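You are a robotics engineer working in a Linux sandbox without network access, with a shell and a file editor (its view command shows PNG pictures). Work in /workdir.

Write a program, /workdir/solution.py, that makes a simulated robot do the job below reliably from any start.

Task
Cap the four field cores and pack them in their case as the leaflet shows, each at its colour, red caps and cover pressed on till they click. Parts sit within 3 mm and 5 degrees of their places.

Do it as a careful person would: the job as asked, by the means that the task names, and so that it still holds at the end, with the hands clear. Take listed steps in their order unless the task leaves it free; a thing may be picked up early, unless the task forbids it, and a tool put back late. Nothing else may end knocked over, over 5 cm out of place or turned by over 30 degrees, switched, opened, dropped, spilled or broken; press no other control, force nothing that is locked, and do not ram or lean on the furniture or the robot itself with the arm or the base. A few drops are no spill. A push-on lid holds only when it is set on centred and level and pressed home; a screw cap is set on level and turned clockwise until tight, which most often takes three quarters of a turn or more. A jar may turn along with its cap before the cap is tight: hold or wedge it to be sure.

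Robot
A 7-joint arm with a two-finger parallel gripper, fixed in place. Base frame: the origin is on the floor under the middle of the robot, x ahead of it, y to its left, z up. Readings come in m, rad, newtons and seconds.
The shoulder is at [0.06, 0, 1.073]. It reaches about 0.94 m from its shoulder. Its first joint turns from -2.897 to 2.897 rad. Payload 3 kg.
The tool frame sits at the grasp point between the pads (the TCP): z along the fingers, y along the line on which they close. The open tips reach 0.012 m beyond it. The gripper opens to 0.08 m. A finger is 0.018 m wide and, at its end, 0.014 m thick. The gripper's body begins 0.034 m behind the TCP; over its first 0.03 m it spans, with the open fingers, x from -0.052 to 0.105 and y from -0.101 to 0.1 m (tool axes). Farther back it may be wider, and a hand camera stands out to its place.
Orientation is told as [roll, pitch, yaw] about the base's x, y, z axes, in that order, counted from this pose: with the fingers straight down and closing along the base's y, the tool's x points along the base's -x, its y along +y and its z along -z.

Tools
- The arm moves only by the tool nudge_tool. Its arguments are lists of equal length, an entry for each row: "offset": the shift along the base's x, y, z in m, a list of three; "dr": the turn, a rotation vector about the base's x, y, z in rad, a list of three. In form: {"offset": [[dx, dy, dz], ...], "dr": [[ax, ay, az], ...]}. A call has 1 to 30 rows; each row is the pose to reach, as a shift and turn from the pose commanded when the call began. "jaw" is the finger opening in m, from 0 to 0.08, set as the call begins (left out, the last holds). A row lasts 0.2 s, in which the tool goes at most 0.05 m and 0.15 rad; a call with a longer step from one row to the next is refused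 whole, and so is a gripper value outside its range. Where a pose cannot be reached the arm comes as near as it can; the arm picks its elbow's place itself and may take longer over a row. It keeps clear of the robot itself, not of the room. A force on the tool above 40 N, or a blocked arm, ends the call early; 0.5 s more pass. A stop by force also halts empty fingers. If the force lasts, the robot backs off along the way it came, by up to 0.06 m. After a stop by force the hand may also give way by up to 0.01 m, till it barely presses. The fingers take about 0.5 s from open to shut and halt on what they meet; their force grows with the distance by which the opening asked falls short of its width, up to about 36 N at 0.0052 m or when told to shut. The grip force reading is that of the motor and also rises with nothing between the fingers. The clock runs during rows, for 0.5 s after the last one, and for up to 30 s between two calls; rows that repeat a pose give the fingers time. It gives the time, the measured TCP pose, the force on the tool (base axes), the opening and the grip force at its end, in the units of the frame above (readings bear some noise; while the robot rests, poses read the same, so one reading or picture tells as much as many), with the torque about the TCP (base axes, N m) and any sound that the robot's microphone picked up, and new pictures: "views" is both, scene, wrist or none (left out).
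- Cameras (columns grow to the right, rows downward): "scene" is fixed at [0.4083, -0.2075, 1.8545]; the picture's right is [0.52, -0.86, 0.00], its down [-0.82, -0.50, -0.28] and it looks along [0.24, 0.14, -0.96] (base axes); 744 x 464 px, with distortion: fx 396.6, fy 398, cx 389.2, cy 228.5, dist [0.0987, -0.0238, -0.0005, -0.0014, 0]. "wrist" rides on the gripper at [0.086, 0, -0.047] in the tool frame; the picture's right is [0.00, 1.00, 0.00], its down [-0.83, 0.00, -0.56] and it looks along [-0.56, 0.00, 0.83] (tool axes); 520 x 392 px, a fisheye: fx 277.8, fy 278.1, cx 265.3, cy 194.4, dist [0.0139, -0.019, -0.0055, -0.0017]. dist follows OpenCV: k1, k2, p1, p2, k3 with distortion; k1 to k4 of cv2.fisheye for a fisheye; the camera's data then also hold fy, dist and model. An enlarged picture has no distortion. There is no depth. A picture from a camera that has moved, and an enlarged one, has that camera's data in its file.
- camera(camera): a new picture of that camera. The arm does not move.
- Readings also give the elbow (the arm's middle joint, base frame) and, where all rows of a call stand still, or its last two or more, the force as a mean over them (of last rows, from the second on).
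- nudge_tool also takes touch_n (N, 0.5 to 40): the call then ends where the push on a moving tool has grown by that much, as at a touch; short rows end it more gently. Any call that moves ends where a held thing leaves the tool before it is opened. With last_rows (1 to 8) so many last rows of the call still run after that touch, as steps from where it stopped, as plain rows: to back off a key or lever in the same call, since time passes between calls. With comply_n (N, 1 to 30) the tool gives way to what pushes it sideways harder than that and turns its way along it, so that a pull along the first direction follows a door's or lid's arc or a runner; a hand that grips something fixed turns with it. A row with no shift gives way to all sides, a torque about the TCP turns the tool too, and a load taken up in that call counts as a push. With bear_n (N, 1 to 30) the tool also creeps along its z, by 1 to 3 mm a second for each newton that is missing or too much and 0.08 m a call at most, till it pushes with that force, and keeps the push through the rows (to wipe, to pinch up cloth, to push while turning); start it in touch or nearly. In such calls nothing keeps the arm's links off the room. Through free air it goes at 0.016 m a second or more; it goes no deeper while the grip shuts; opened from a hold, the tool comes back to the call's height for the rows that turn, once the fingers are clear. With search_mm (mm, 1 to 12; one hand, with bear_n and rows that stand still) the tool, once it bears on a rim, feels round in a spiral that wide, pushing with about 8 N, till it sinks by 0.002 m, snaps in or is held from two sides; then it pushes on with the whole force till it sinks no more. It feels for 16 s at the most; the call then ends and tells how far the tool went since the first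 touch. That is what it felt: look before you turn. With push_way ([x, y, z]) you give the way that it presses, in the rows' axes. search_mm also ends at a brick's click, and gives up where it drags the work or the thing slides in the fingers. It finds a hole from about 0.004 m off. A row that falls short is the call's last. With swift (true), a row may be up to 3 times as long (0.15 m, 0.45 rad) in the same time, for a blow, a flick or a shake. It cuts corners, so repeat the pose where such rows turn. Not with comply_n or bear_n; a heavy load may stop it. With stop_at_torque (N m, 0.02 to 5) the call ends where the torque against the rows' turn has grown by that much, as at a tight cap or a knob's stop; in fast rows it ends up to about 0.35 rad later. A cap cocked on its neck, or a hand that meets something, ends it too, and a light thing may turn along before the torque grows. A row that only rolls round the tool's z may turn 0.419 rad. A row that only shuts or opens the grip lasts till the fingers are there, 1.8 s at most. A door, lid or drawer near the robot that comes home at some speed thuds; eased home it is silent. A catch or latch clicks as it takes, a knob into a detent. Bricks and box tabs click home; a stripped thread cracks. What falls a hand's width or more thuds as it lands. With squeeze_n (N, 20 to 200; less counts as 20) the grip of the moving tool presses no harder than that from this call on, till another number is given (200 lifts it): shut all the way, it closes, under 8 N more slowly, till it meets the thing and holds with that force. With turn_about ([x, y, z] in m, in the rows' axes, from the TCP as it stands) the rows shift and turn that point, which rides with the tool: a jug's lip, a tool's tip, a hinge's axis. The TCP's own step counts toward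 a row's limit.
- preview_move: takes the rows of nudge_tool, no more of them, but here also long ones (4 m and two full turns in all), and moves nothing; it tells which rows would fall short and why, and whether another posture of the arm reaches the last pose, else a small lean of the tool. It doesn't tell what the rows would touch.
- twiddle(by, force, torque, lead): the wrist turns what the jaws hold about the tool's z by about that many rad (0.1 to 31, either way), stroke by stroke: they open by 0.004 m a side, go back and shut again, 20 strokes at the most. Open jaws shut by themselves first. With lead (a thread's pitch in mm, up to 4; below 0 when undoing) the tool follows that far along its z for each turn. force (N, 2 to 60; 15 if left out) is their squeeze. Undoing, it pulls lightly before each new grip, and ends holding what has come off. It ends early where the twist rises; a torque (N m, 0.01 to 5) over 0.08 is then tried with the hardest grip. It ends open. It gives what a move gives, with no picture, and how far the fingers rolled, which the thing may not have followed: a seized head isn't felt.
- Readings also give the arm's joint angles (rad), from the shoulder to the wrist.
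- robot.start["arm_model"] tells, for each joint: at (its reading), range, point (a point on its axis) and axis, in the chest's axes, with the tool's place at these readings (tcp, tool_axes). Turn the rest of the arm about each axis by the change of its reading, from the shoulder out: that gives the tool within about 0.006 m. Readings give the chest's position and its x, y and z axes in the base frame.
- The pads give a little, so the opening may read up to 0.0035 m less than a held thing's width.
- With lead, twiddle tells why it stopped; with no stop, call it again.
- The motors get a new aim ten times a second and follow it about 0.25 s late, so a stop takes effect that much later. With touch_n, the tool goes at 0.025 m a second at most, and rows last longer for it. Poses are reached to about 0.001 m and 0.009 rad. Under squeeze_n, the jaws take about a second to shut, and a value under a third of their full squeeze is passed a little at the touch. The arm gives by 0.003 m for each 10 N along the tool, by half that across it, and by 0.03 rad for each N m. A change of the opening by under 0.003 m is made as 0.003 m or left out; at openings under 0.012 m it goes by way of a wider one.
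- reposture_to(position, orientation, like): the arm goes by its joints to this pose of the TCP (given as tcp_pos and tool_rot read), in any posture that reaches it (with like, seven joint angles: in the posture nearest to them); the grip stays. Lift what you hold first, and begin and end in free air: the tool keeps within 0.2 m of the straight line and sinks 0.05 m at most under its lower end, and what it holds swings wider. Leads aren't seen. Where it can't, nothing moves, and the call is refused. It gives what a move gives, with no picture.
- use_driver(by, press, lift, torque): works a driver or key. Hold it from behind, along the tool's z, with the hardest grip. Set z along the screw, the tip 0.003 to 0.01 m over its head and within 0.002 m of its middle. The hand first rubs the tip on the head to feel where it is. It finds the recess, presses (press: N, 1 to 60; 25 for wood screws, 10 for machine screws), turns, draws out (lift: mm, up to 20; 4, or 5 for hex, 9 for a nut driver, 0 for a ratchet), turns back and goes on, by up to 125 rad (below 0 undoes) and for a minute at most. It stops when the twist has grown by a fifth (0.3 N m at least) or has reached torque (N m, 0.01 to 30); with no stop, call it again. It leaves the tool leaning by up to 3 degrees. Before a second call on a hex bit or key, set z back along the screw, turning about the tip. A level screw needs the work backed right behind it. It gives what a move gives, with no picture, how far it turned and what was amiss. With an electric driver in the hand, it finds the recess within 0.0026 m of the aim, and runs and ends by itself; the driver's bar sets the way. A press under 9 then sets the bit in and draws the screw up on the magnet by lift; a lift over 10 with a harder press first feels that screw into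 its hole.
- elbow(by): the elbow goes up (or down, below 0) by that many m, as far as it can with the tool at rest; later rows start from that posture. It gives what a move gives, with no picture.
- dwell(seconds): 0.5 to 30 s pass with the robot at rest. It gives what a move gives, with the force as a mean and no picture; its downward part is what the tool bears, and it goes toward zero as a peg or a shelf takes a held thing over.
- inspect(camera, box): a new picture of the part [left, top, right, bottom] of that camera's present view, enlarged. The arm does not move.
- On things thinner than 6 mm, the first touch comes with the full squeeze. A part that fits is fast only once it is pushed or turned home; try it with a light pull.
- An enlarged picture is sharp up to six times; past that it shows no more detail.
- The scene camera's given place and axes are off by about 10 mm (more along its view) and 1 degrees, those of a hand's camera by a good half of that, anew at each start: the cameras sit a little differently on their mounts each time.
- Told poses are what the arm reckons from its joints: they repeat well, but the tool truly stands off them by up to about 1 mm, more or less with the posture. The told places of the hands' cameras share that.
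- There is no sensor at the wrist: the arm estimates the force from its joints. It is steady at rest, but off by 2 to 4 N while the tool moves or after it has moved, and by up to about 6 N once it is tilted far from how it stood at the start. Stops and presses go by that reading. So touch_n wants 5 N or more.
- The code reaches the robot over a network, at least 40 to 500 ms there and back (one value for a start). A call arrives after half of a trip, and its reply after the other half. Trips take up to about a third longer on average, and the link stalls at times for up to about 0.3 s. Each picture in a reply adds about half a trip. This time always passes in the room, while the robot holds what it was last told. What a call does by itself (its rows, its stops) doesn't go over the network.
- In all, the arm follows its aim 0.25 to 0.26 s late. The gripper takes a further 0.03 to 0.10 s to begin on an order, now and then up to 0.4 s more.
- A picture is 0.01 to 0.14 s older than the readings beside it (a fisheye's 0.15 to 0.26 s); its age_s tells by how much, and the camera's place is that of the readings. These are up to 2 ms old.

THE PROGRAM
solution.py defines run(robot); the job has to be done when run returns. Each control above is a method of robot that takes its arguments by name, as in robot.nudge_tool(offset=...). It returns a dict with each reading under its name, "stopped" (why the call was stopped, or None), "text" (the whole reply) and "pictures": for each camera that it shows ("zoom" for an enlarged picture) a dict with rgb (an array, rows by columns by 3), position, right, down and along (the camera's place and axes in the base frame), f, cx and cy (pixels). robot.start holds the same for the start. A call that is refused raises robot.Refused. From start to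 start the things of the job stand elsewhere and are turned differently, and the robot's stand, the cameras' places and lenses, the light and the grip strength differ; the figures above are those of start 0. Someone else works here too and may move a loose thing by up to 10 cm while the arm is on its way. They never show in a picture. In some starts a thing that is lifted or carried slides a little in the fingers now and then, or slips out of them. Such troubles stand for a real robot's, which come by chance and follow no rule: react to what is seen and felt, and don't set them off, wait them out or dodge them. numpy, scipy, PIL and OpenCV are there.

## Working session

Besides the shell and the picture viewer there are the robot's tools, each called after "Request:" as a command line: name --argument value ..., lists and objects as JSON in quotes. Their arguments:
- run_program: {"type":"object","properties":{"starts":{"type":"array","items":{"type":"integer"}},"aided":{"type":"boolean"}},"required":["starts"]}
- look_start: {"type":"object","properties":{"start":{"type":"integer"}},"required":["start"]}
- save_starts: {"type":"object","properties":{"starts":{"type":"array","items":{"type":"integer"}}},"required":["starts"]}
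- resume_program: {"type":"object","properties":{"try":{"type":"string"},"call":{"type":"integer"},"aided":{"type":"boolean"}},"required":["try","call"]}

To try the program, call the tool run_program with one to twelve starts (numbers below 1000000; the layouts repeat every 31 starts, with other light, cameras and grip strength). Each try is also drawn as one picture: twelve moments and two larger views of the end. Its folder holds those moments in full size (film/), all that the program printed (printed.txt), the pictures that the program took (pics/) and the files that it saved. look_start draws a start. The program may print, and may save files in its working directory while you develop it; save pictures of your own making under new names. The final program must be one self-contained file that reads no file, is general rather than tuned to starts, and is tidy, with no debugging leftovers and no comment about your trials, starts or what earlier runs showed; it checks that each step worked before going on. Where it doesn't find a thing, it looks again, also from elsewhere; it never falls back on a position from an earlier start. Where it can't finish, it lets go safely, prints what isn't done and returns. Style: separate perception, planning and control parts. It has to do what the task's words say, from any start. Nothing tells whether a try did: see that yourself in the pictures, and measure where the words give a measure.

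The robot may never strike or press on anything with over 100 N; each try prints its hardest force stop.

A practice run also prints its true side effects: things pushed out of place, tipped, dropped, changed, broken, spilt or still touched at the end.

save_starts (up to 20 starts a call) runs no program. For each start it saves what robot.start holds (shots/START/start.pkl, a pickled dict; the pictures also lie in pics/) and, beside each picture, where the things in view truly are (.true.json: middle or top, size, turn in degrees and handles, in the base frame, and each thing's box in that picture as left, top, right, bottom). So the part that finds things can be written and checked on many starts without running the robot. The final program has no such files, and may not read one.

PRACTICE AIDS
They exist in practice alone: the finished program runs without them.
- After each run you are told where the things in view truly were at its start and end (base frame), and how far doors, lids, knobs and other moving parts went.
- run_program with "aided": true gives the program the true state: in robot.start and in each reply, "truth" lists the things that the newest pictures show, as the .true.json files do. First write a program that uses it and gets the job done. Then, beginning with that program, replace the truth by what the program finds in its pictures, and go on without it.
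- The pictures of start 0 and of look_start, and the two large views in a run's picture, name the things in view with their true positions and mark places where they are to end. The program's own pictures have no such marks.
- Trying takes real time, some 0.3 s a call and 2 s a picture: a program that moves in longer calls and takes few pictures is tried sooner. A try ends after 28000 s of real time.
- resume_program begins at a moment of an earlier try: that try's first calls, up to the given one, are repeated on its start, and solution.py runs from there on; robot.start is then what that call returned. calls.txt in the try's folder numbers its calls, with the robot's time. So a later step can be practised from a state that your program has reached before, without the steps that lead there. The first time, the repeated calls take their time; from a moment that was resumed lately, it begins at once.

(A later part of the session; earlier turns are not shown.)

```bash
cd /workdir; cat src/g_stance.py src/h_plan.py src/m_arm.py
```

```text
# ======================================================================================
# Planning: stances of the hand
# A stance is (x, y, z, lean about x, lean about y, yaw). Its yaw is not wrapped, so that
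# the straight way between two stances never passes the end of the last joint.
# ======================================================================================

def make_stance(p, yaw, pitch=0.0):
    """A stance; with a pitch above zero the fingers point toward the camera's side."""
    p, yaw, pitch = np.asarray(p, float), np.asarray(yaw, float), np.asarray(pitch, float)
    columns = np.broadcast_arrays(p[..., 0], p[..., 1], p[..., 2],
                                  -pitch * np.sin(yaw), pitch * np.cos(yaw), yaw)
    return np.stack(columns, -1)


def shifted(stance, shift):
    return stance + np.concatenate([shift, np.zeros_like(shift)], -1)


def hand_pose(stance):
    lean = stance[..., 3:] * (1, 1, 0)
    return Pose(stance[..., :3], turn(lean) @ turn(stance[..., 5:] * Z) @ DOWN)


def stance_of(hand, near_yaw):
    lean = swing(-Z, hand.axes[:, 2])
    yaw = Pose(hand.p, turn(-lean) @ hand.axes @ DOWN).yaw
    return np.array([*hand.p, *lean[:2], near_yaw + wrap(yaw - near_yaw)])


def bearing_of(p):
    return np.arctan2(p[..., 1] - SHOULDER[1], p[..., 0] - SHOULDER[0])


def range_of(p):
    return np.hypot(p[..., 0] - SHOULDER[0], p[..., 1] - SHOULDER[1])


def slack(stance):
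    """How much farther the arm could stretch at a stance; far below zero past the last joint."""
    hand = hand_pose(stance)
    along = hand.axes[..., 2]
    to_flange = hand.p - WRIST_DROP * along - SHOULDER
    axial = (to_flange * along).sum(-1)
    across = np.sqrt(np.maximum((to_flange ** 2).sum(-1) - axial ** 2, 0))
    roll = stance[..., 5] - bearing_of(hand.p)
    usable = (roll >= ROLL_RANGE[0]) & (roll <= ROLL_RANGE[1]) & (range_of(hand.p) > 0.27)
    return np.where(usable, ARM_SPAN - np.hypot(axial, across - WRIST_OFFSET), -1.0)


def viewing_stance(target, yaw, distance, pitch=0.0):
    """The stance from which the hand camera looks straight at a point."""
    axes = hand_pose(make_stance(np.zeros(3), yaw, pitch)).axes
    return make_stance(target - axes @ (CAMERA_AT + distance * CAMERA_ALONG), yaw, pitch)


def with_yaw_in_range(stance):
    """The same pose, with its yaw as near as can be to the middle of the last joint's range."""
    middle = bearing_of(stance) + np.mean(ROLL_RANGE)
    return np.concatenate([stance[..., :5], (middle + wrap(stance[..., 5] - middle))[..., None]], -1)


def within_reach(stance, margin=0.01):
    """A stance, brought toward the arm's middle range till the arm reaches it."""
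    stance = with_yaw_in_range(stance)
    bearing = bearing_of(stance)
    stance[5] = bearing + np.clip(stance[5] - bearing, ROLL_RANGE[0] + 0.01, ROLL_RANGE[1] - 0.01)
    ways = shifted(stance, np.linspace(0, 1, 40)[:, None] * (0.5 - range_of(stance)) * heading(bearing))
    return ways[(slack(ways) > margin).argmax()]


# ======================================================================================
# Planning: room for the hand, grasps, places and routes
# ======================================================================================

TIGHT = 0.005       # less room than this round the hand is avoided where that can be done


@functools.lru_cache(maxsize=None)
def hand_skin(jaw):
    """Points on the hand, in the tool frame; denser toward the finger tips."""
    return np.concatenate([box_points(low, high, 0.006 - 0.13 * min(high[2], 0))
                           for low, high in (*finger_boxes(jaw), *HAND_BOXES)])


def room(stances, points, bodies, table, enough=0.02):
    """For each stance, the least distance of the points to the bodies, and to the table for
    those behind the fingers; far below zero where the arm does not reach."""
    least = np.full(len(stances), -1.0)
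    reached = slack(stances) > 0.002
    if reached.any():
        cloud = hand_pose(stances[reached]).out(points)
        distance = np.where(points[:, 2] < -0.035, cloud[..., 2] - table, enough)
        low, high = cloud.min((0, 1)) - enough, cloud.max((0, 1)) + enough
        for body in bodies:
            corners = body.skin(1)
            if (corners.max(0) > low).all() and (corners.min(0) < high).all():
                near = cloud[..., 2] < corners[:, 2].max() + enough
                distance[near] = np.minimum(distance[near], body.distance(cloud[near]))
        least[reached] = np.minimum(distance.min(1), enough)
    return least


def opening(kind, margin):
    return min(JAW_OPEN, 2 * kind.radius + 2 * margin)


def best_of(stances, rooms, cost, what):
    """The stance with the most room, less its cost."""
    best = np.argmax(rooms - cost)
    note("best", what, stances[best], rooms[best]) #D
    if rooms[best] < -0.002:
        raise Setback(f"there is no room to {what}")
    return stances[best]


def near_joint_end(stances):
    roll = stances[:, 5] - bearing_of(stances)
    return (roll < ROLL_RANGE[0] + 0.15) | (roll > ROLL_RANGE[1] - 0.15)


def seating_cost(scene, stances):
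    """At a seat the camera likes to look along the row, and always from the same end."""
    return 0.002 * (abs(wrap(stances[:, 5] - scene.case.yaw - np.pi)) + near_joint_end(stances))


@dataclass
class Grasp:
    stance: np.ndarray
    room: float
    direct: bool        # whether the part can go to its seat in this grasp


def grasp_yaws(part):
    return part.pose.yaw + (np.array([0, np.pi]) if part.kind is COVER else spread(np.pi, np.pi / 36)[1:])


def upright_grasp(scene, part, bodies, seat, yaw_now):
    """The best grasp from straight above. A core has to end with its label to the front, so the
    room at its seat counts as well."""
    kind, lift = part.kind, (part.kind.grip - part.kind.half) * Z
    stances = with_yaw_in_range(make_stance(part.pose.p + lift, grasp_yaws(part)))
    rooms, direct = room(stances, hand_skin(opening(kind, 0.008)), bodies, scene.table), seat is not None
    cost = 0.002 * abs(stances[:, 5] - yaw_now) + 0.004 * near_joint_end(stances)
    if direct and kind is CORE:
        ends = with_yaw_in_range(make_stance(seat.p + lift, stances[:, 5] + seat.yaw - part.pose.yaw))
        both = np.minimum(rooms, room(ends, hand_skin(opening(kind, 0.004)), bodies, scene.table))
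        direct = both.max() > 0.002
        if direct:
            rooms, cost = np.minimum(both, 0.008), 0.2 * cost + seating_cost(scene, ends)
    best = np.argmax(rooms - cost)
    return Grasp(stances[best], rooms[best], direct)


def leaning_grasp(scene, part, bodies, yaw_now):
    """The best grasp of a far part: the hand leans outward about the closing line, and with
    more strain also a little across it, and stays a little short of the part's middle."""
    kind = part.kind
    yaw, pitch, strain = grid(grasp_yaws(part), np.arange(0, 0.75, 0.05), (0, 0.5, 1)).T
    ahead, aside = heading(yaw), heading(yaw + np.pi / 2)
    outward = heading(bearing_of(part.pose.p))
    along, across = (np.clip(3 * axis @ outward, -1, 1)[:, None] for axis in (ahead, aside))
    lean = pitch[:, None] * np.sign(along) * ahead + strain[:, None] * across * aside * (0.1 if kind is FOOT else 0.05)
    short = strain[:, None] * (0.008 * along * ahead + 0.005 * across * aside)
    stances = with_yaw_in_range(np.column_stack([(part.pose.p - short) * (X + Y), np.cross(lean, Z)[:, :2], yaw]))
    tips = grid((-0.0095, 0.0095), np.array([-1, 1]) * (opening(kind, 0.011) / 2 + 0.014), [FINGER_TIP])
    gap = 0.0025 if kind is FOOT else kind.grip - FINGER_TIP
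    stances[:, 2] = part.pose.p[2] - kind.half + gap - hand_pose(stances).out(tips)[..., 2].min(1)
    cost = (0.02 * pitch + 0.005 * strain - 0.4 * np.minimum(slack(stances), 0.01)
            + 0.001 * abs(stances[:, 5] - yaw_now) + 0.004 * near_joint_end(stances))
    rooms = room(stances, hand_skin(opening(kind, 0.011)), bodies, scene.table)
    best = np.argmax(np.minimum(rooms, 0.012) - cost * (rooms > TIGHT) + (rooms > TIGHT))
    return Grasp(stances[best], rooms[best], False)


def plan_grasp(scene, part, seat, yaw_now, ignored=None):
    bodies = scene.bodies(part, ignored)
    grasp = upright_grasp(scene, part, bodies, seat, yaw_now)
    if grasp.room < TIGHT:
        leaning = leaning_grasp(scene, part, bodies, yaw_now)
        grasp = leaning if leaning.room > grasp.room + 0.003 else grasp
    note("grasp", part.kind.name, grasp.stance, grasp.room, grasp.direct) #D
    return grasp


def find_blocker(scene, part, yaw_now):
    """The loose thing that keeps the hand from a part, and the space that it has to leave."""
    others = sorted((other for other in scene.loose if other is not part),
                    key=lambda other: other.bodies()[0].distance(part.pose.p))
    for other in others[:3]:
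        grasp = plan_grasp(scene, part, None, yaw_now, other)
        if grasp.room > 2 * TIGHT:
            hand = hand_pose(grasp.stance)
            return other, [box(hand, *corners) for corners in (*HAND_BOXES, *finger_boxes(JAW_OPEN))]
    return None, []


def stance_for(held, pose, near_yaw):
    """The stance that brings a held part to a pose."""
    return stance_of(pose @ held.inverse(), near_yaw)


def placements(scene, kind, held, poses):
    """The stances that bring a held part to each of some poses, and the room just over each."""
    stances = with_yaw_in_range(np.array([stance_for(held, poses[i], 0.0) for i in range(len(poses.p))]))
    return stances, room(shifted(stances, 0.004 * Z), hand_skin(opening(kind, 0.004)), scene.bodies(), scene.table)


def plan_seating(scene, kind, held, seat):
    """The stance in which to seat a held part."""
    yaws = {CORE: [0.0], COVER: [0.0, np.pi]}.get(kind, spread(np.pi, np.pi / 24)[1:])
    stances, rooms = placements(scene, kind, held, seat.moved(grid([0], [0], [0], [0], [0], yaws)))
    return best_of(stances, np.minimum(rooms, 0.008), seating_cost(scene, stances), f"seat a {kind.name}")


def plan_parking(scene, kind, held, pose, keep_out=()):
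    """The stance in which to set a held part on a free spot of the table, in easy reach."""
    ground = cv2.convexHull(np.float32(scene.ground)[:, :2].copy())
    spots = grid(pose.p[0] + spread(0.36, 0.015), pose.p[1] + spread(0.36, 0.015), [scene.table + kind.half])
    spots = spots[(range_of(spots) < (0.81 if kind is COVER else 0.77)) & (range_of(spots) > 0.4)]
    spots = spots[[cv2.pointPolygonTest(ground, tuple(spot[:2]), True) > -0.005 for spot in spots]]
    skin = np.concatenate([body.skin(0.025) for body in bodies_of(kind, Pose.level(np.zeros(3), pose.yaw))])
    free = np.min([body.distance(spots[:, None] + skin).min(1) for body in (*scene.bodies(), *keep_out)], 0)
    merit = 6 * np.minimum(free, 0.035) - np.linalg.norm(spots - pose.p, axis=1)
    turns = np.zeros(1) if kind is COVER else spread(1.2, 0.3)
    for spot in spots[free > 0.008][np.argsort(-merit[free > 0.008])[:30]]:
        stances, rooms = placements(scene, kind, held, Pose.level(np.tile(spot, (len(turns), 1)), pose.yaw + turns))
        if rooms.max() > 0.006:
            return best_of(stances, rooms, 0.003 * abs(turns), "park")
    raise Setback(f"there is no room to set down a {kind.name}")


def plan_side_view(scene, part, bearing):
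    """A stance from which the camera sees a core's side at about this bearing."""
    around, askew, height = grid(spread(0.9, 0.15), spread(0.6, 0.2), (0.16, 0.2)).T
    yaw = bearing + around + askew + np.pi
    camera = part.pose.p + height[:, None] * (0.82 * heading(bearing + around) + Z)
    stances = with_yaw_in_range(make_stance(camera - CAMERA_AT @ np.swapaxes(turn(yaw[:, None] * Z) @ DOWN, 1, 2), yaw))
    cost = 0.01 * around ** 2 + 0.005 * askew ** 2 + 0.05 * height
    return best_of(stances, room(stances, hand_skin(JAW_OPEN), scene.bodies(), scene.table), cost, "look")


def survey_stances(case, round_number):
    """Stances that show the whole table; each round looks from a little elsewhere."""
    shift, askew = ((0, 0), (-0.1, 0.7), (0.06, -0.7))[round_number % 3]
    return [within_reach(viewing_stance(case.out([x, y + shift, 0]), case.yaw + np.pi / 2 + yaw + askew, 0.43, 0.27))
            for x, y, yaw in ((-0.36, 0.04, 0.2), (0, 0.14, 0), (0.36, 0.04, -0.2))]


def calibration_stances(case):
    """Stances round the case that differ in place, distance, yaw and pitch."""
    return [within_reach(viewing_stance(case.out([x, y, 0]), case.yaw + np.pi / 2 + yaw, distance, pitch))
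            for x, y, yaw, distance, pitch in ((0.04, 0, -1.2, 0.27, 0), (-0.1, 0, 0, 0.27, 0),
                                               (0.1, 0, 0, 0.25, 0.2), (-0.03, 0, 1.57, 0.2, 0),
                                               (0, 0.02, 1.57, 0.3, 0.3), (0, 0, 3.0, 0.27, 0.3))]


def search_stances(start):
    """High stances from which to look for the case, nearest first."""
    bearings = sorted(spread(2.2, 0.55), key=lambda b: abs(b - bearing_of(start)) + 0.6 * abs(b))
    return [make_stance(SHOULDER + 0.45 * heading(np.float64(b)) + 0.08 * Z, b, 0.15) for b in bearings]


def plan_route(scene, start, goal, points):
    """The corners of the lowest way with room all along: up, across (if need be bent toward
    the robot) and down. It is never so low that it would meet a core unseen."""
    bodies, best = scene.bodies(), (-np.inf, None)
    lowest = max(start[2], goal[2])
    for height, bend in grid(lowest + np.arange(0, max(1.1 - lowest, 0.01), 0.01), (0, 0.1)):
        a, b = (shifted(end, (height - end[2]) * Z) for end in (start, goal))
        middle = (a + b) / 2
        corners = [a, shifted(middle, -bend * heading(bearing_of(middle))), b] if bend else [a, b]
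        way = np.concatenate([np.linspace(p, q, 2 + int(np.linalg.norm((q - p) * (1, 1, 1, 0.1, 0.1, 0.1)) / 0.02))
                              for p, q in zip(corners, corners[1:])])
        least = min(room(way, points, bodies, scene.table).min(),
                    hand_pose(a).out(points)[:, 2].min() - scene.table - 0.04)
        if least > best[0] + 1e-4:
            best = (least, corners)
        if least > 0.018:
            break
    note("route", best[0], best[1][0][2], len(best[1])) #D
    return [*best[1], goal]


# ======================================================================================
# Control
# ======================================================================================

class Arm:
    """Moves the hand, takes its pictures and keeps its last readings. Rows count from the
    commanded stance, the aim, which is steadier than the measured one."""
    ASTRAY = np.array([0.0015] * 3 + [0.012] * 3)
    GIVE = 0.00035      # by how much the arm yields to each newton along the tool

    def __init__(self, robot):
        self.robot = robot
        self.mount = np.zeros(6)
        self.snaps = 0
        self.take_readings(robot.start, 0.0)
        self.aim = self.stance

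    def take_readings(self, reply, near_yaw):
        roll, pitch, yaw = reply["tool_rot"]
        self.hand = Pose(np.array(reply["tcp_pos"], float),
                         turn(yaw * Z) @ turn(pitch * Y) @ turn(roll * X) @ DOWN)
        self.stance = stance_of(self.hand, near_yaw)
        self.width = reply["width"]
        self.force = np.array(reply.get("mean force") or reply["wrist_force"], float)
        self.listen(reply)

    def listen(self, reply):
        self.snaps += any(word in str(reply.get("heard")) for word in ("snap", "click"))

    def send(self, stances, **options):
        """One call through these stances. True if it ran to its end."""
        hands, start = hand_pose(np.asarray(stances)), hand_pose(self.aim)
        reply = self.robot.nudge_tool(
            offset=(hands.p - start.p).tolist(),
            dr=[turn_vector(axes @ start.axes.T).tolist() for axes in hands.axes], **options)
        self.take_readings(reply, (self.aim[5] + stances[-1][5]) / 2)
        miss = self.stance - stances[-1]
        self.aim = stances[-1] + miss * np.where(abs(miss) > self.ASTRAY, 1, 0.15)
        return not reply["stopped"]

    def go(self, goal, step=0.045, **options):
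        """Go straight to a stance, easing in and out. True unless something stopped the hand."""
        change = goal - self.aim
        rows = int(np.ceil(1.5 * max(np.linalg.norm(change[:3]) / step,
                                     (abs(change[5]) + np.hypot(*change[3:5])) / 0.14, 0.1)))
        t = np.minimum(np.arange(1, rows + 2) / rows, 1)
        way = self.aim + (t * t * (3 - 2 * t))[:, None] * change
        size = 30 if abs(change[5]) < 2.7 else 20
        return all(self.send(part, **options) for part in np.array_split(way, -(-len(way) // size)))

    def rise(self, height, step=0.025, **options):
        return self.go(shifted(self.aim, height * Z), step, **options)

    def feel_toward(self, goal, step, force):
        """Go slowly to a stance. True if the hand got there without a touch."""
        rows = int(np.ceil(np.linalg.norm((goal - self.aim)[:3]) / step)) + 1
        way = np.linspace(self.aim, goal, rows + 1)[1:]
        return all(self.send(part, touch_n=force) for part in np.array_split(way, -(-rows // 30)))

    def set_jaw(self, jaw, **options):
        self.send([self.aim] * 4, jaw=float(jaw), **options)

    def bear(self, force, rows, **options):
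        """Press straight down with a force."""
        self.send([self.aim] * rows, bear_n=force, push_way=[0, 0, -1], **options)

    def ease_off(self):
        """Rise till the hand barely presses."""
        if self.force[2] > 4:
            self.rise(self.GIVE * self.force[2])

    def look(self, window=None):
        """A picture from the hand camera, whole or a window enlarged, with the hand masked."""
        if window is None:
            reply = self.robot.camera(camera="wrist")
        else:
            reply = self.robot.inspect(camera="wrist", box=list(window))
        self.listen(reply)
        view = View(reply["pictures"]["wrist" if window is None else "zoom"], self.mount)
        view.clear = view.without([box(self.hand, np.subtract(low, 0.001), np.add(high, 0.001))
                                   for low, high in (*finger_boxes(self.width), HAND_BOXES[0])])
        return view
```

```bash
cd /workdir; cat src/p_job.py; cat dev/tail.py dev/note.py dev/n.sh dev/tr.py dev/runlog.py dev/ed.py
```

```text
# ======================================================================================
# The job
# ======================================================================================

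NEAR_WINDOW, WIDE_WINDOW = (115, 90, 415, 390), (100, 35, 430, 365)
HOVER = 0.022       # height of a part over its rim while it is measured
ATTEMPTS = 8


class Packer:
    """Joins perception, planning and control into the steps of the leaflet."""

    def __init__(self, robot):
        self.arm = Arm(robot)
        self.scene = None
        self.kind = None        # the sort of the part in the hand
        self.held = None        # and its pose in the tool frame
        self.direct = False     # whether it can go to its seat as it is held
        self.surveys = 0

    # Getting to know the table

    def search_case(self):
        arm = self.arm
        arm.rise(max(1.12 - arm.stance[2], 0))
        for stance in search_stances(arm.stance):
            arm.go(stance)
            case = find_case(arm.look())
            if case:
                arm.go(survey_stances(case, 0)[1])
                view = arm.look()
                case = find_case(view)
            if case:
                return case, view
        raise Stuck("the case is nowhere to be seen")

    def set_up(self):
        """Find the case, learn how the camera sits on the hand, and find the parts."""
        arm = self.arm
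        for _ in range(3):
            case, first = self.search_case()
            views = [first]
            for stance in (*survey_stances(case, 0)[::2], *calibration_stances(case)):
                arm.go(stance)
                views.append(arm.look())
            try:
                fit = calibrate(views, case)
                break
            except Setback as setback:
                print(f"Looking again: {setback}.")
        else:
            raise Stuck("the case could not be measured")
        note("calibrated", fit.pose.p, fit.pose.yaw, fit.mount, fit.support) #D
        arm.mount = fit.mount
        self.scene = Scene(fit.pose, *read_case(views, fit.pose))
        for view in views:
            self.scene.update(view)

    def held_bodies(self):
        return bodies_of(self.kind, self.arm.hand @ self.held) if self.kind else []

    def observe(self, stance):
        self.travel(stance)
        view = self.arm.look()
        view.clear = view.without(self.held_bodies())
        self.scene.update(view)
        return view

    def find_case_again(self):
        scene = self.scene
        for turn_number in range(3):
            view = self.observe(survey_stances(scene.case, turn_number)[1])
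            case = find_case(view, [scene.case.p[2]], scene.stacks)
            if case:
                scene.case, scene.case_lost = Pose.level([*case.p[:2], scene.case.p[2]], case.yaw), False
                scene.update(view)
                return
        raise Setback("the case is not to be seen")

    def survey(self):
        self.surveys += 1
        for stance in survey_stances(self.scene.case, self.surveys):
            self.observe(stance)

    # Moving

    def holds(self):
        return abs(self.arm.width - 2 * self.kind.radius) < 0.0045

    def check_grip(self):
        if self.kind and not self.holds():
            kind, self.kind = self.kind, None
            self.arm.set_jaw(JAW_OPEN)
            raise Setback(f"a {kind.name} slipped out of the fingers")

    def travel(self, goal):
        arm = self.arm
        points = hand_skin(JAW_OPEN)
        if self.kind:
            points = np.concatenate([points, *[body.skin() for body in bodies_of(self.kind, self.held)]])
        for corner in plan_route(self.scene, arm.aim, goal, points):
            if (abs(corner - arm.aim) > arm.ASTRAY).any():
                arrived = arm.go(corner, step=0.035 if self.kind else 0.045)
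                self.check_grip()
                if not arrived:
                    raise Setback("the hand was stopped on its way")

    # Taking a part

    def choose(self, kind, well):
        """The part for a place: the nearest cap, or the core of the well's colour, once its
        label has been found."""
        scene = self.scene
        for look in range(8):
            parts = sorted((part for part in scene.of_kind(kind) if part.misses < 2),
                           key=lambda part: range_of(part.pose.p))
            if kind is CORE:
                parts = [part for band in (scene.tags[well], None) for part in parts
                         if part.side.band(scene.grey) == band]
            if not parts:
                self.survey()
                continue
            if kind is not CORE:
                return parts[0]
            bearing, sure = parts[0].side.label()
            note("label", parts[0].pose.p, parts[0].side.band(scene.grey), bearing, sure) #D
            if sure and parts[0].side.band(scene.grey) is not None:
                return parts[0]
            self.observe(plan_side_view(scene, parts[0], bearing + 0.4 * (look > 2) * (-1) ** look))
        raise Setback(f"no fitting {kind.name} is to be seen")

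    def grasp_for(self, part, seat):
        if part.kind is CORE:
            part.pose = Pose.level(part.pose.p, part.side.label()[0] + np.pi / 2)
        return plan_grasp(self.scene, part, seat, self.arm.stance[5])

    def approach(self, part, seat):
        """Come over a part, look at it once more, and give the grasp."""
        kind = part.kind
        height = 0.085 if kind is COVER else 2 * kind.half - kind.grip + 0.065
        self.observe(within_reach(shifted(self.grasp_for(part, seat).stance, height * Z), 0.003))
        if part.misses or part not in self.scene.loose:
            part.misses = 2
            raise Setback(f"a {kind.name} is not where it was")
        grasp = self.grasp_for(part, seat)
        if grasp.room < -0.002:
            raise Setback(f"there is no room to take a {kind.name}")
        over = shifted(grasp.stance, height * Z)
        if np.linalg.norm(over - self.arm.stance) > 0.02:
            self.travel(over)
        return grasp

    def make_room(self, part):
        """If a loose thing keeps the hand from a part, set that thing aside."""
        if self.grasp_for(part, None).room < TIGHT:
            other, keep_out = find_blocker(self.scene, part, self.arm.stance[5])
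            if other:
                self.take(other, self.approach(other, None))
                self.park(keep_out)

    def take(self, part, grasp):
        arm, kind = self.arm, part.kind
        arm.go(shifted(grasp.stance, 0.032 * Z), jaw=opening(kind, 0.008 if grasp.direct else 0.011))
        view = arm.look(NEAR_WINDOW)
        pose = measure_loose(view, part, view.hiders(self.scene.bodies(part), part.pose.p))
        if pose is None:
            arm.rise(0.04, jaw=JAW_OPEN)
            raise Setback(f"a {kind.name} has moved")
        goal, part.pose = shifted(grasp.stance, pose.p - part.pose.p), pose
        if not arm.feel_toward(goal, 0.004, 7) and arm.stance[2] > goal[2] + 0.003:
            arm.rise(0.06, jaw=JAW_OPEN)
            raise Setback(f"the fingers met something over a {kind.name}")
        arm.set_jaw(0, squeeze_n=kind.squeeze)
        self.kind, self.held, self.direct = kind, arm.hand.inverse() @ part.pose, grasp.direct
        note("took", self.held.p, arm.width) #D
        self.held.p[1] = 0
        if not self.holds():
            self.let_go()
            raise Setback(f"the fingers missed a {kind.name}")
        self.scene.loose.remove(part)

    def let_go(self):
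        self.arm.ease_off()
        self.arm.set_jaw(opening(self.kind, 0.004))
        self.kind = None
        self.arm.rise(0.035)
        self.arm.rise(0.03, jaw=JAW_OPEN)

    def park(self, keep_out=()):
        """Set the held part down on a free spot."""
        arm, kind = self.arm, self.kind
        stance = plan_parking(self.scene, kind, self.held, arm.hand @ self.held, keep_out)
        self.travel(shifted(stance, 0.014 * Z))
        arm.feel_toward(shifted(stance, -0.002 * Z), 0.002, 5)
        part = Part(kind, Pose.level([*(arm.hand @ self.held).p[:2], self.scene.table + kind.half],
                                     (arm.hand @ self.held).yaw))
        self.let_go()
        self.scene.loose.append(part)

    # Seating a part

    def align(self, well, yaw):
        """Measure the held part and the case in one picture till the part hangs just over its
        seat. Gives the seat."""
        arm, scene, kind = self.arm, self.scene, self.kind
        for _ in range(5):
            view = arm.look(NEAR_WINDOW)
            pose = measure_held(view, kind, arm.hand @ self.held, arm.hand)
            if pose is None or pose.tilt > 0.3:
                self.direct = False
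                raise Setback(f"a {kind.name} sits badly in the fingers")
            self.held = arm.hand.inverse() @ pose
            seat = scene.sight_seat(view, kind, well, yaw, self.held_bodies())
            if seat is None:
                scene.case_lost = True
                raise Setback("the case is not where it was")
            over = shifted(stance_for(self.held, seat, arm.stance[5]), (kind.rim - kind.seat + HOVER) * Z)
            change = over - arm.stance
            note("align", change) #D
            if np.linalg.norm(change[:3]) < 0.004 and np.linalg.norm(change[3:]) < 0.05:
                return seat
            arm.go(over, step=0.015)
            self.check_grip()
        self.direct = False
        raise Setback(f"a {kind.name} does not keep still in the fingers")

    def insert(self, seat):
        """Lower the held part into its seat. False if it stays on the rim."""
        arm, kind = self.arm, self.kind
        home = stance_for(self.held, seat, arm.stance[5])
        arm.go(shifted(home, (kind.rim - kind.seat + 0.005) * Z), step=0.01)
        self.check_grip()
        fingers_clear = self.scene.case.p[2] + FINGER_TIP + 0.001
        arm.feel_toward(shifted(home, max(-0.001, fingers_clear - home[2]) * Z), 0.0015, 12)
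        note("touch", (arm.stance - home), arm.force) #D
        self.check_grip()
        if arm.stance[2] > home[2] + 0.005:
            arm.bear(10, 5, search_mm=3)
            note("search", (arm.stance - home), arm.force) #D
            self.check_grip()
        return arm.stance[2] < home[2] + 0.005

    def press(self, snaps):
        """Press the held part till it has clicked."""
        arm = self.arm
        for force in (24, 30):
            arm.bear(force, 8)
            note("press", arm.stance, arm.force, arm.snaps - snaps) #D
            arm.ease_off()
            if arm.snaps > snaps:
                return True
        return False

    def seat(self, well):
        arm, scene, kind = self.arm, self.scene, self.kind
        self.direct = False
        stance = plan_seating(scene, kind, self.held, scene.seat(kind, well))
        self.direct = True
        yaw = (hand_pose(stance) @ self.held).yaw - scene.case.yaw
        over = shifted(stance, (kind.rim - kind.seat + HOVER) * Z)
        tallest = max([body.pose.p[2] + body.half[2] - scene.case.p[2] for body in scene.stacks()], default=0)
        self.travel(shifted(over, max(tallest + 0.012 - kind.rim - HOVER, 0) * Z))
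        snaps = arm.snaps
        for _ in range(3):
            seat = self.align(well, yaw)
            if self.insert(seat) and (not kind.snaps or self.press(snaps)):
                break
            arm.rise(over[2] - arm.stance[2], step=0.01)
            self.check_grip()
        else:
            self.direct = False
            raise Setback(f"a {kind.name} does not go home")
        self.let_go()
        view = arm.look(WIDE_WINDOW)
        scene.seated.append(Part(kind, scene.case.inverse() @ scene.seat(kind, well, yaw)))
        case = scene.follow_case(view) or scene.case
        seat = case @ scene.seated[-1].pose
        pose = measure_seated(view, kind, seat)
        if pose is None or np.linalg.norm(pose.p - seat.p) > 0.003 or pose.tilt > 0.07:
            print(f"A {kind.name} may not sit right.")

    def install(self, kind, well):
        for _ in range(ATTEMPTS):
            try:
                if self.scene.case_lost:
                    self.find_case_again()
                if self.kind and not self.direct:
                    self.park()
                if not self.kind:
                    part = self.choose(kind, well)
                    self.make_room(part)
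                    self.take(part, self.approach(part, self.scene.seat(kind, well)))
                if self.direct:
                    return self.seat(well)
            except Setback as setback:
                note("SETBACK", setback) #D
                print(f"Trying again: {setback}.")
        raise Stuck(f"a {kind.name} could not be put in its place")

    def withdraw(self):
        """Let go safely of whatever is held, and take the hand clear."""
        if self.kind:
            try:
                self.park()
            except Setback:
                pass
        self.arm.rise(max(1.0 - self.arm.stance[2], 0))


def run(robot):
    packer = Packer(robot)
    steps = [(kind, well) for kind in (FOOT, CORE, CAP) for well in (3, 2, 1, 0)] + [(COVER, None)]
    try:
        packer.set_up()
        while steps:
            packer.install(*steps[0])
            steps.pop(0)
        print("The case is packed.")
    except (Stuck, robot.Refused) as reason:
        left = ", ".join(kind.name + ("" if well is None else f" {well + 1}") for kind, well in steps)
        print(f"Stopped: {reason}. Not done: {left}.")
    packer.withdraw()


import pickle, time, traceback
_run = run
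class Spy:
    def __init__(s, r): s.r = r; s.start = r.start; s.Refused = r.Refused; s.log = []; s.n = 0; s.last = r.start
    def __getattr__(s, k):
        def f(**kw):
            x = getattr(s.r, k)(**kw); s.n += 1
            if 'tcp_pos' in x: s.last = x
            opts = {a: b for a, b in kw.items() if a not in ('offset', 'dr', 'camera', 'push_way')}
            if k == 'nudge_tool':
                note(f"#{s.n} t{x['time']:.0f}", len(kw['offset']), opts, '->', x['tcp_pos'], np.round(x['tool_rot'], 3), 'w', x['width'], 'F', np.round(x['wrist_force'], 0), x.get('heard') or '', x['stopped'] or '')
            else:
                note(f"#{s.n}", k, 'pic', len(s.log), x.get('heard') or '')
            if x.get('pictures'):
                p = dict(list(x['pictures'].values())[0]); p['rgb'] = cv2.imencode('.png', p['rgb'])[1]
                s.log.append(dict(pic=p, hand=(ARMS[0].hand.p, ARMS[0].hand.axes), width=ARMS[0].width, mount=ARMS[0].mount, n=s.n, truth=x.get('truth')))
            return x
        return f
ARMS = []
_init = Arm.__init__
def _spy_init(self, robot): _init(self, robot); ARMS[:] = [self]
Arm.__init__ = _spy_init
def run(robot):
    spy = Spy(robot); t0 = time.process_time()
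    try: _run(spy)
    except Exception: note(traceback.format_exc()); print(traceback.format_exc()[-600:])
    note('cpu', time.process_time() - t0)
    open('notes.txt', 'w').write('\n'.join(NOTES))
    pickle.dump(spy.log, open('log.pkl', 'wb'))
NOTES = []
def note(*args):
    NOTES.append(" ".join(np.array2string(np.asarray(a), precision=4, suppress_small=True, max_line_width=200) if isinstance(a, (np.ndarray, float, np.floating, list, tuple)) else str(a) for a in args))
#!/bin/bash
# n.sh RUN_start : the notes without detector chatter
grep -vE '^(confirm|face|leaflet) ' /workdir/runs/$1/notes.txt | sed 's/  */ /g; s/\[ /[/g; s/ \]/]/g' | cut -c1-${2:-230}
import pickle,sys,numpy as np
log=pickle.load(open(f'/workdir/runs/{sys.argv[1]}/log.pkl','rb')); name=sys.argv[2]
for i in range(int(sys.argv[3]),int(sys.argv[4])+1):
    e=log[i]; h=e['hand'][0]
    T=sorted([t for t in e['truth'] or [] if name in t['name']],key=lambda t:np.linalg.norm(np.array(t['centre'])-h))[:int(sys.argv[5]) if len(sys.argv)>5 else 1]
    print(i,np.round(h,4),[(t['centre'],t['yaw'],t['tilt']) for t in T])
from off import *
import sol,re
def loadrun(name,want=None):
    log=pickle.load(open(f'/workdir/runs/{name}/log.pkl','rb')); out={}
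    for i,e in enumerate(log):
        if want is not None and i not in want: continue
        e['pic']['rgb']=cv2.imdecode(e['pic']['rgb'],-1); v=View(e['pic'],e['mount']); h=Pose(*e['hand'])
        v.clear=v.without([box(h,np.subtract(low,0.001),np.add(high,0.001)) for low,high in (*finger_boxes(e['width']),HAND_BOXES[0])])
        v.hand=h; v.n=e['n']; v.width=e['width']; out[i]=v
    return out
def pics_with(name,pat):
    """picture numbers whose following notes match"""
    out=[];cur=None
    for l in open(f'/workdir/runs/{name}/notes.txt'):
        m=re.match(r'#\d+ (camera|inspect) pic (\d+)',l)
        if m: cur=int(m[2])
        elif re.search(pat,l) and cur is not None and cur not in out: out.append(cur)
    return out
def label(img,t):
    img=img.copy(); cv2.putText(img,str(t),(4,16),0,0.55,(255,255,0),2); return img
def show(items,cols=3,size=None):
    ims=[]
    for name,idx in items:
        for i,v in loadrun(name,idx).items():
            im=v.rgb if size is None else cv2.resize(v.rgb,(size,size*v.rgb.shape[0]//v.rgb.shape[1]),interpolation=cv2.INTER_AREA)
            ims.append(label(im,f'{name[-8:]} {i}'))
    save(ims,cols)
if __name__=='__main__':
    a=sys.argv[1:]; show([(n,[int(x) for x in i.split(',')]) for n,i in zip(a[2::2],a[3::2])],int(a[0]),int(a[1]) or None)
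def sub(p,pairs):
    p='/workdir/'+p; s=open(p).read()
    for a,b in pairs:
        assert a in s,(p,a)
        s=s.replace(a,b,1)
    open(p,'w').write(s)
def between(p,a,b,new):
    p='/workdir/'+p; s=open(p).read(); i=s.index(a); j=s.index(b,i) if b else len(s)
    open(p,'w').write(s[:i]+new+s[j:])
```

```bash
cd /workdir; ls runs | tail -20; grep -n "" <(dev/n.sh 014_start38 200) | awk -F: '1' | grep -nE "best seat a red|took" | head -20
```

```text
010_start3
010_start30
010_start6
010_start8
011_start19
012_start19
013_start19
013_start31
013_start32
013_start33
013_start36
013_start39
014_start19
014_start33
014_start34
014_start35
014_start36
014_start37
014_start38
014_start39
45:45:took [-0.0001 0. 0.0104] 0.0577
77:77:took [-0.0002 -0.0001 0.0106] 0.0581
109:109:took [0.0004 -0.0003 0.0109] 0.0573
142:142:took [-0.0014 -0.0035 0.0151] 0.0577
168:168:took [0.0001 0.0002 0.0104] 0.0573
210:210:took [-0.0003 -0.0001 0.0131] 0.053
246:246:took [-0.0002 0.0001 0.0132] 0.053
293:293:took [0.0004 0.0007 0.0133] 0.053
340:340:took [-0. -0.0005 0.0133] 0.053
379:379:took [-0.0003 0.0006 0.0079] 0.0577
380:380:best seat a red cap [0.5925 0.3325 0.8156 0.0028 -0.0028 2.3556] 0.0069
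418:418:took [-0.0003 0.0007 0.0083] 0.0581
419:419:best seat a red cap [0.5389 0.3862 0.816 0.0028 0.0028 2.3559] 0.0069
458:458:took [-0. 0.0003 0.0086] 0.0581
459:459:best seat a red cap [0.4852 0.4403 0.8163 0. 0.0028 2.3529] 0.0069
497:497:took [-0.0013 -0. 0.0093] 0.0577
521:521:took [-0.0003 -0.0001 0.0079] 0.0581
522:522:best seat a red cap [0.4326 0.4937 0.8156 0.0019 0.005 2.4049] 0.0069
558:558:took [-0.0001 0.0001 -0.0028] 0.016
```

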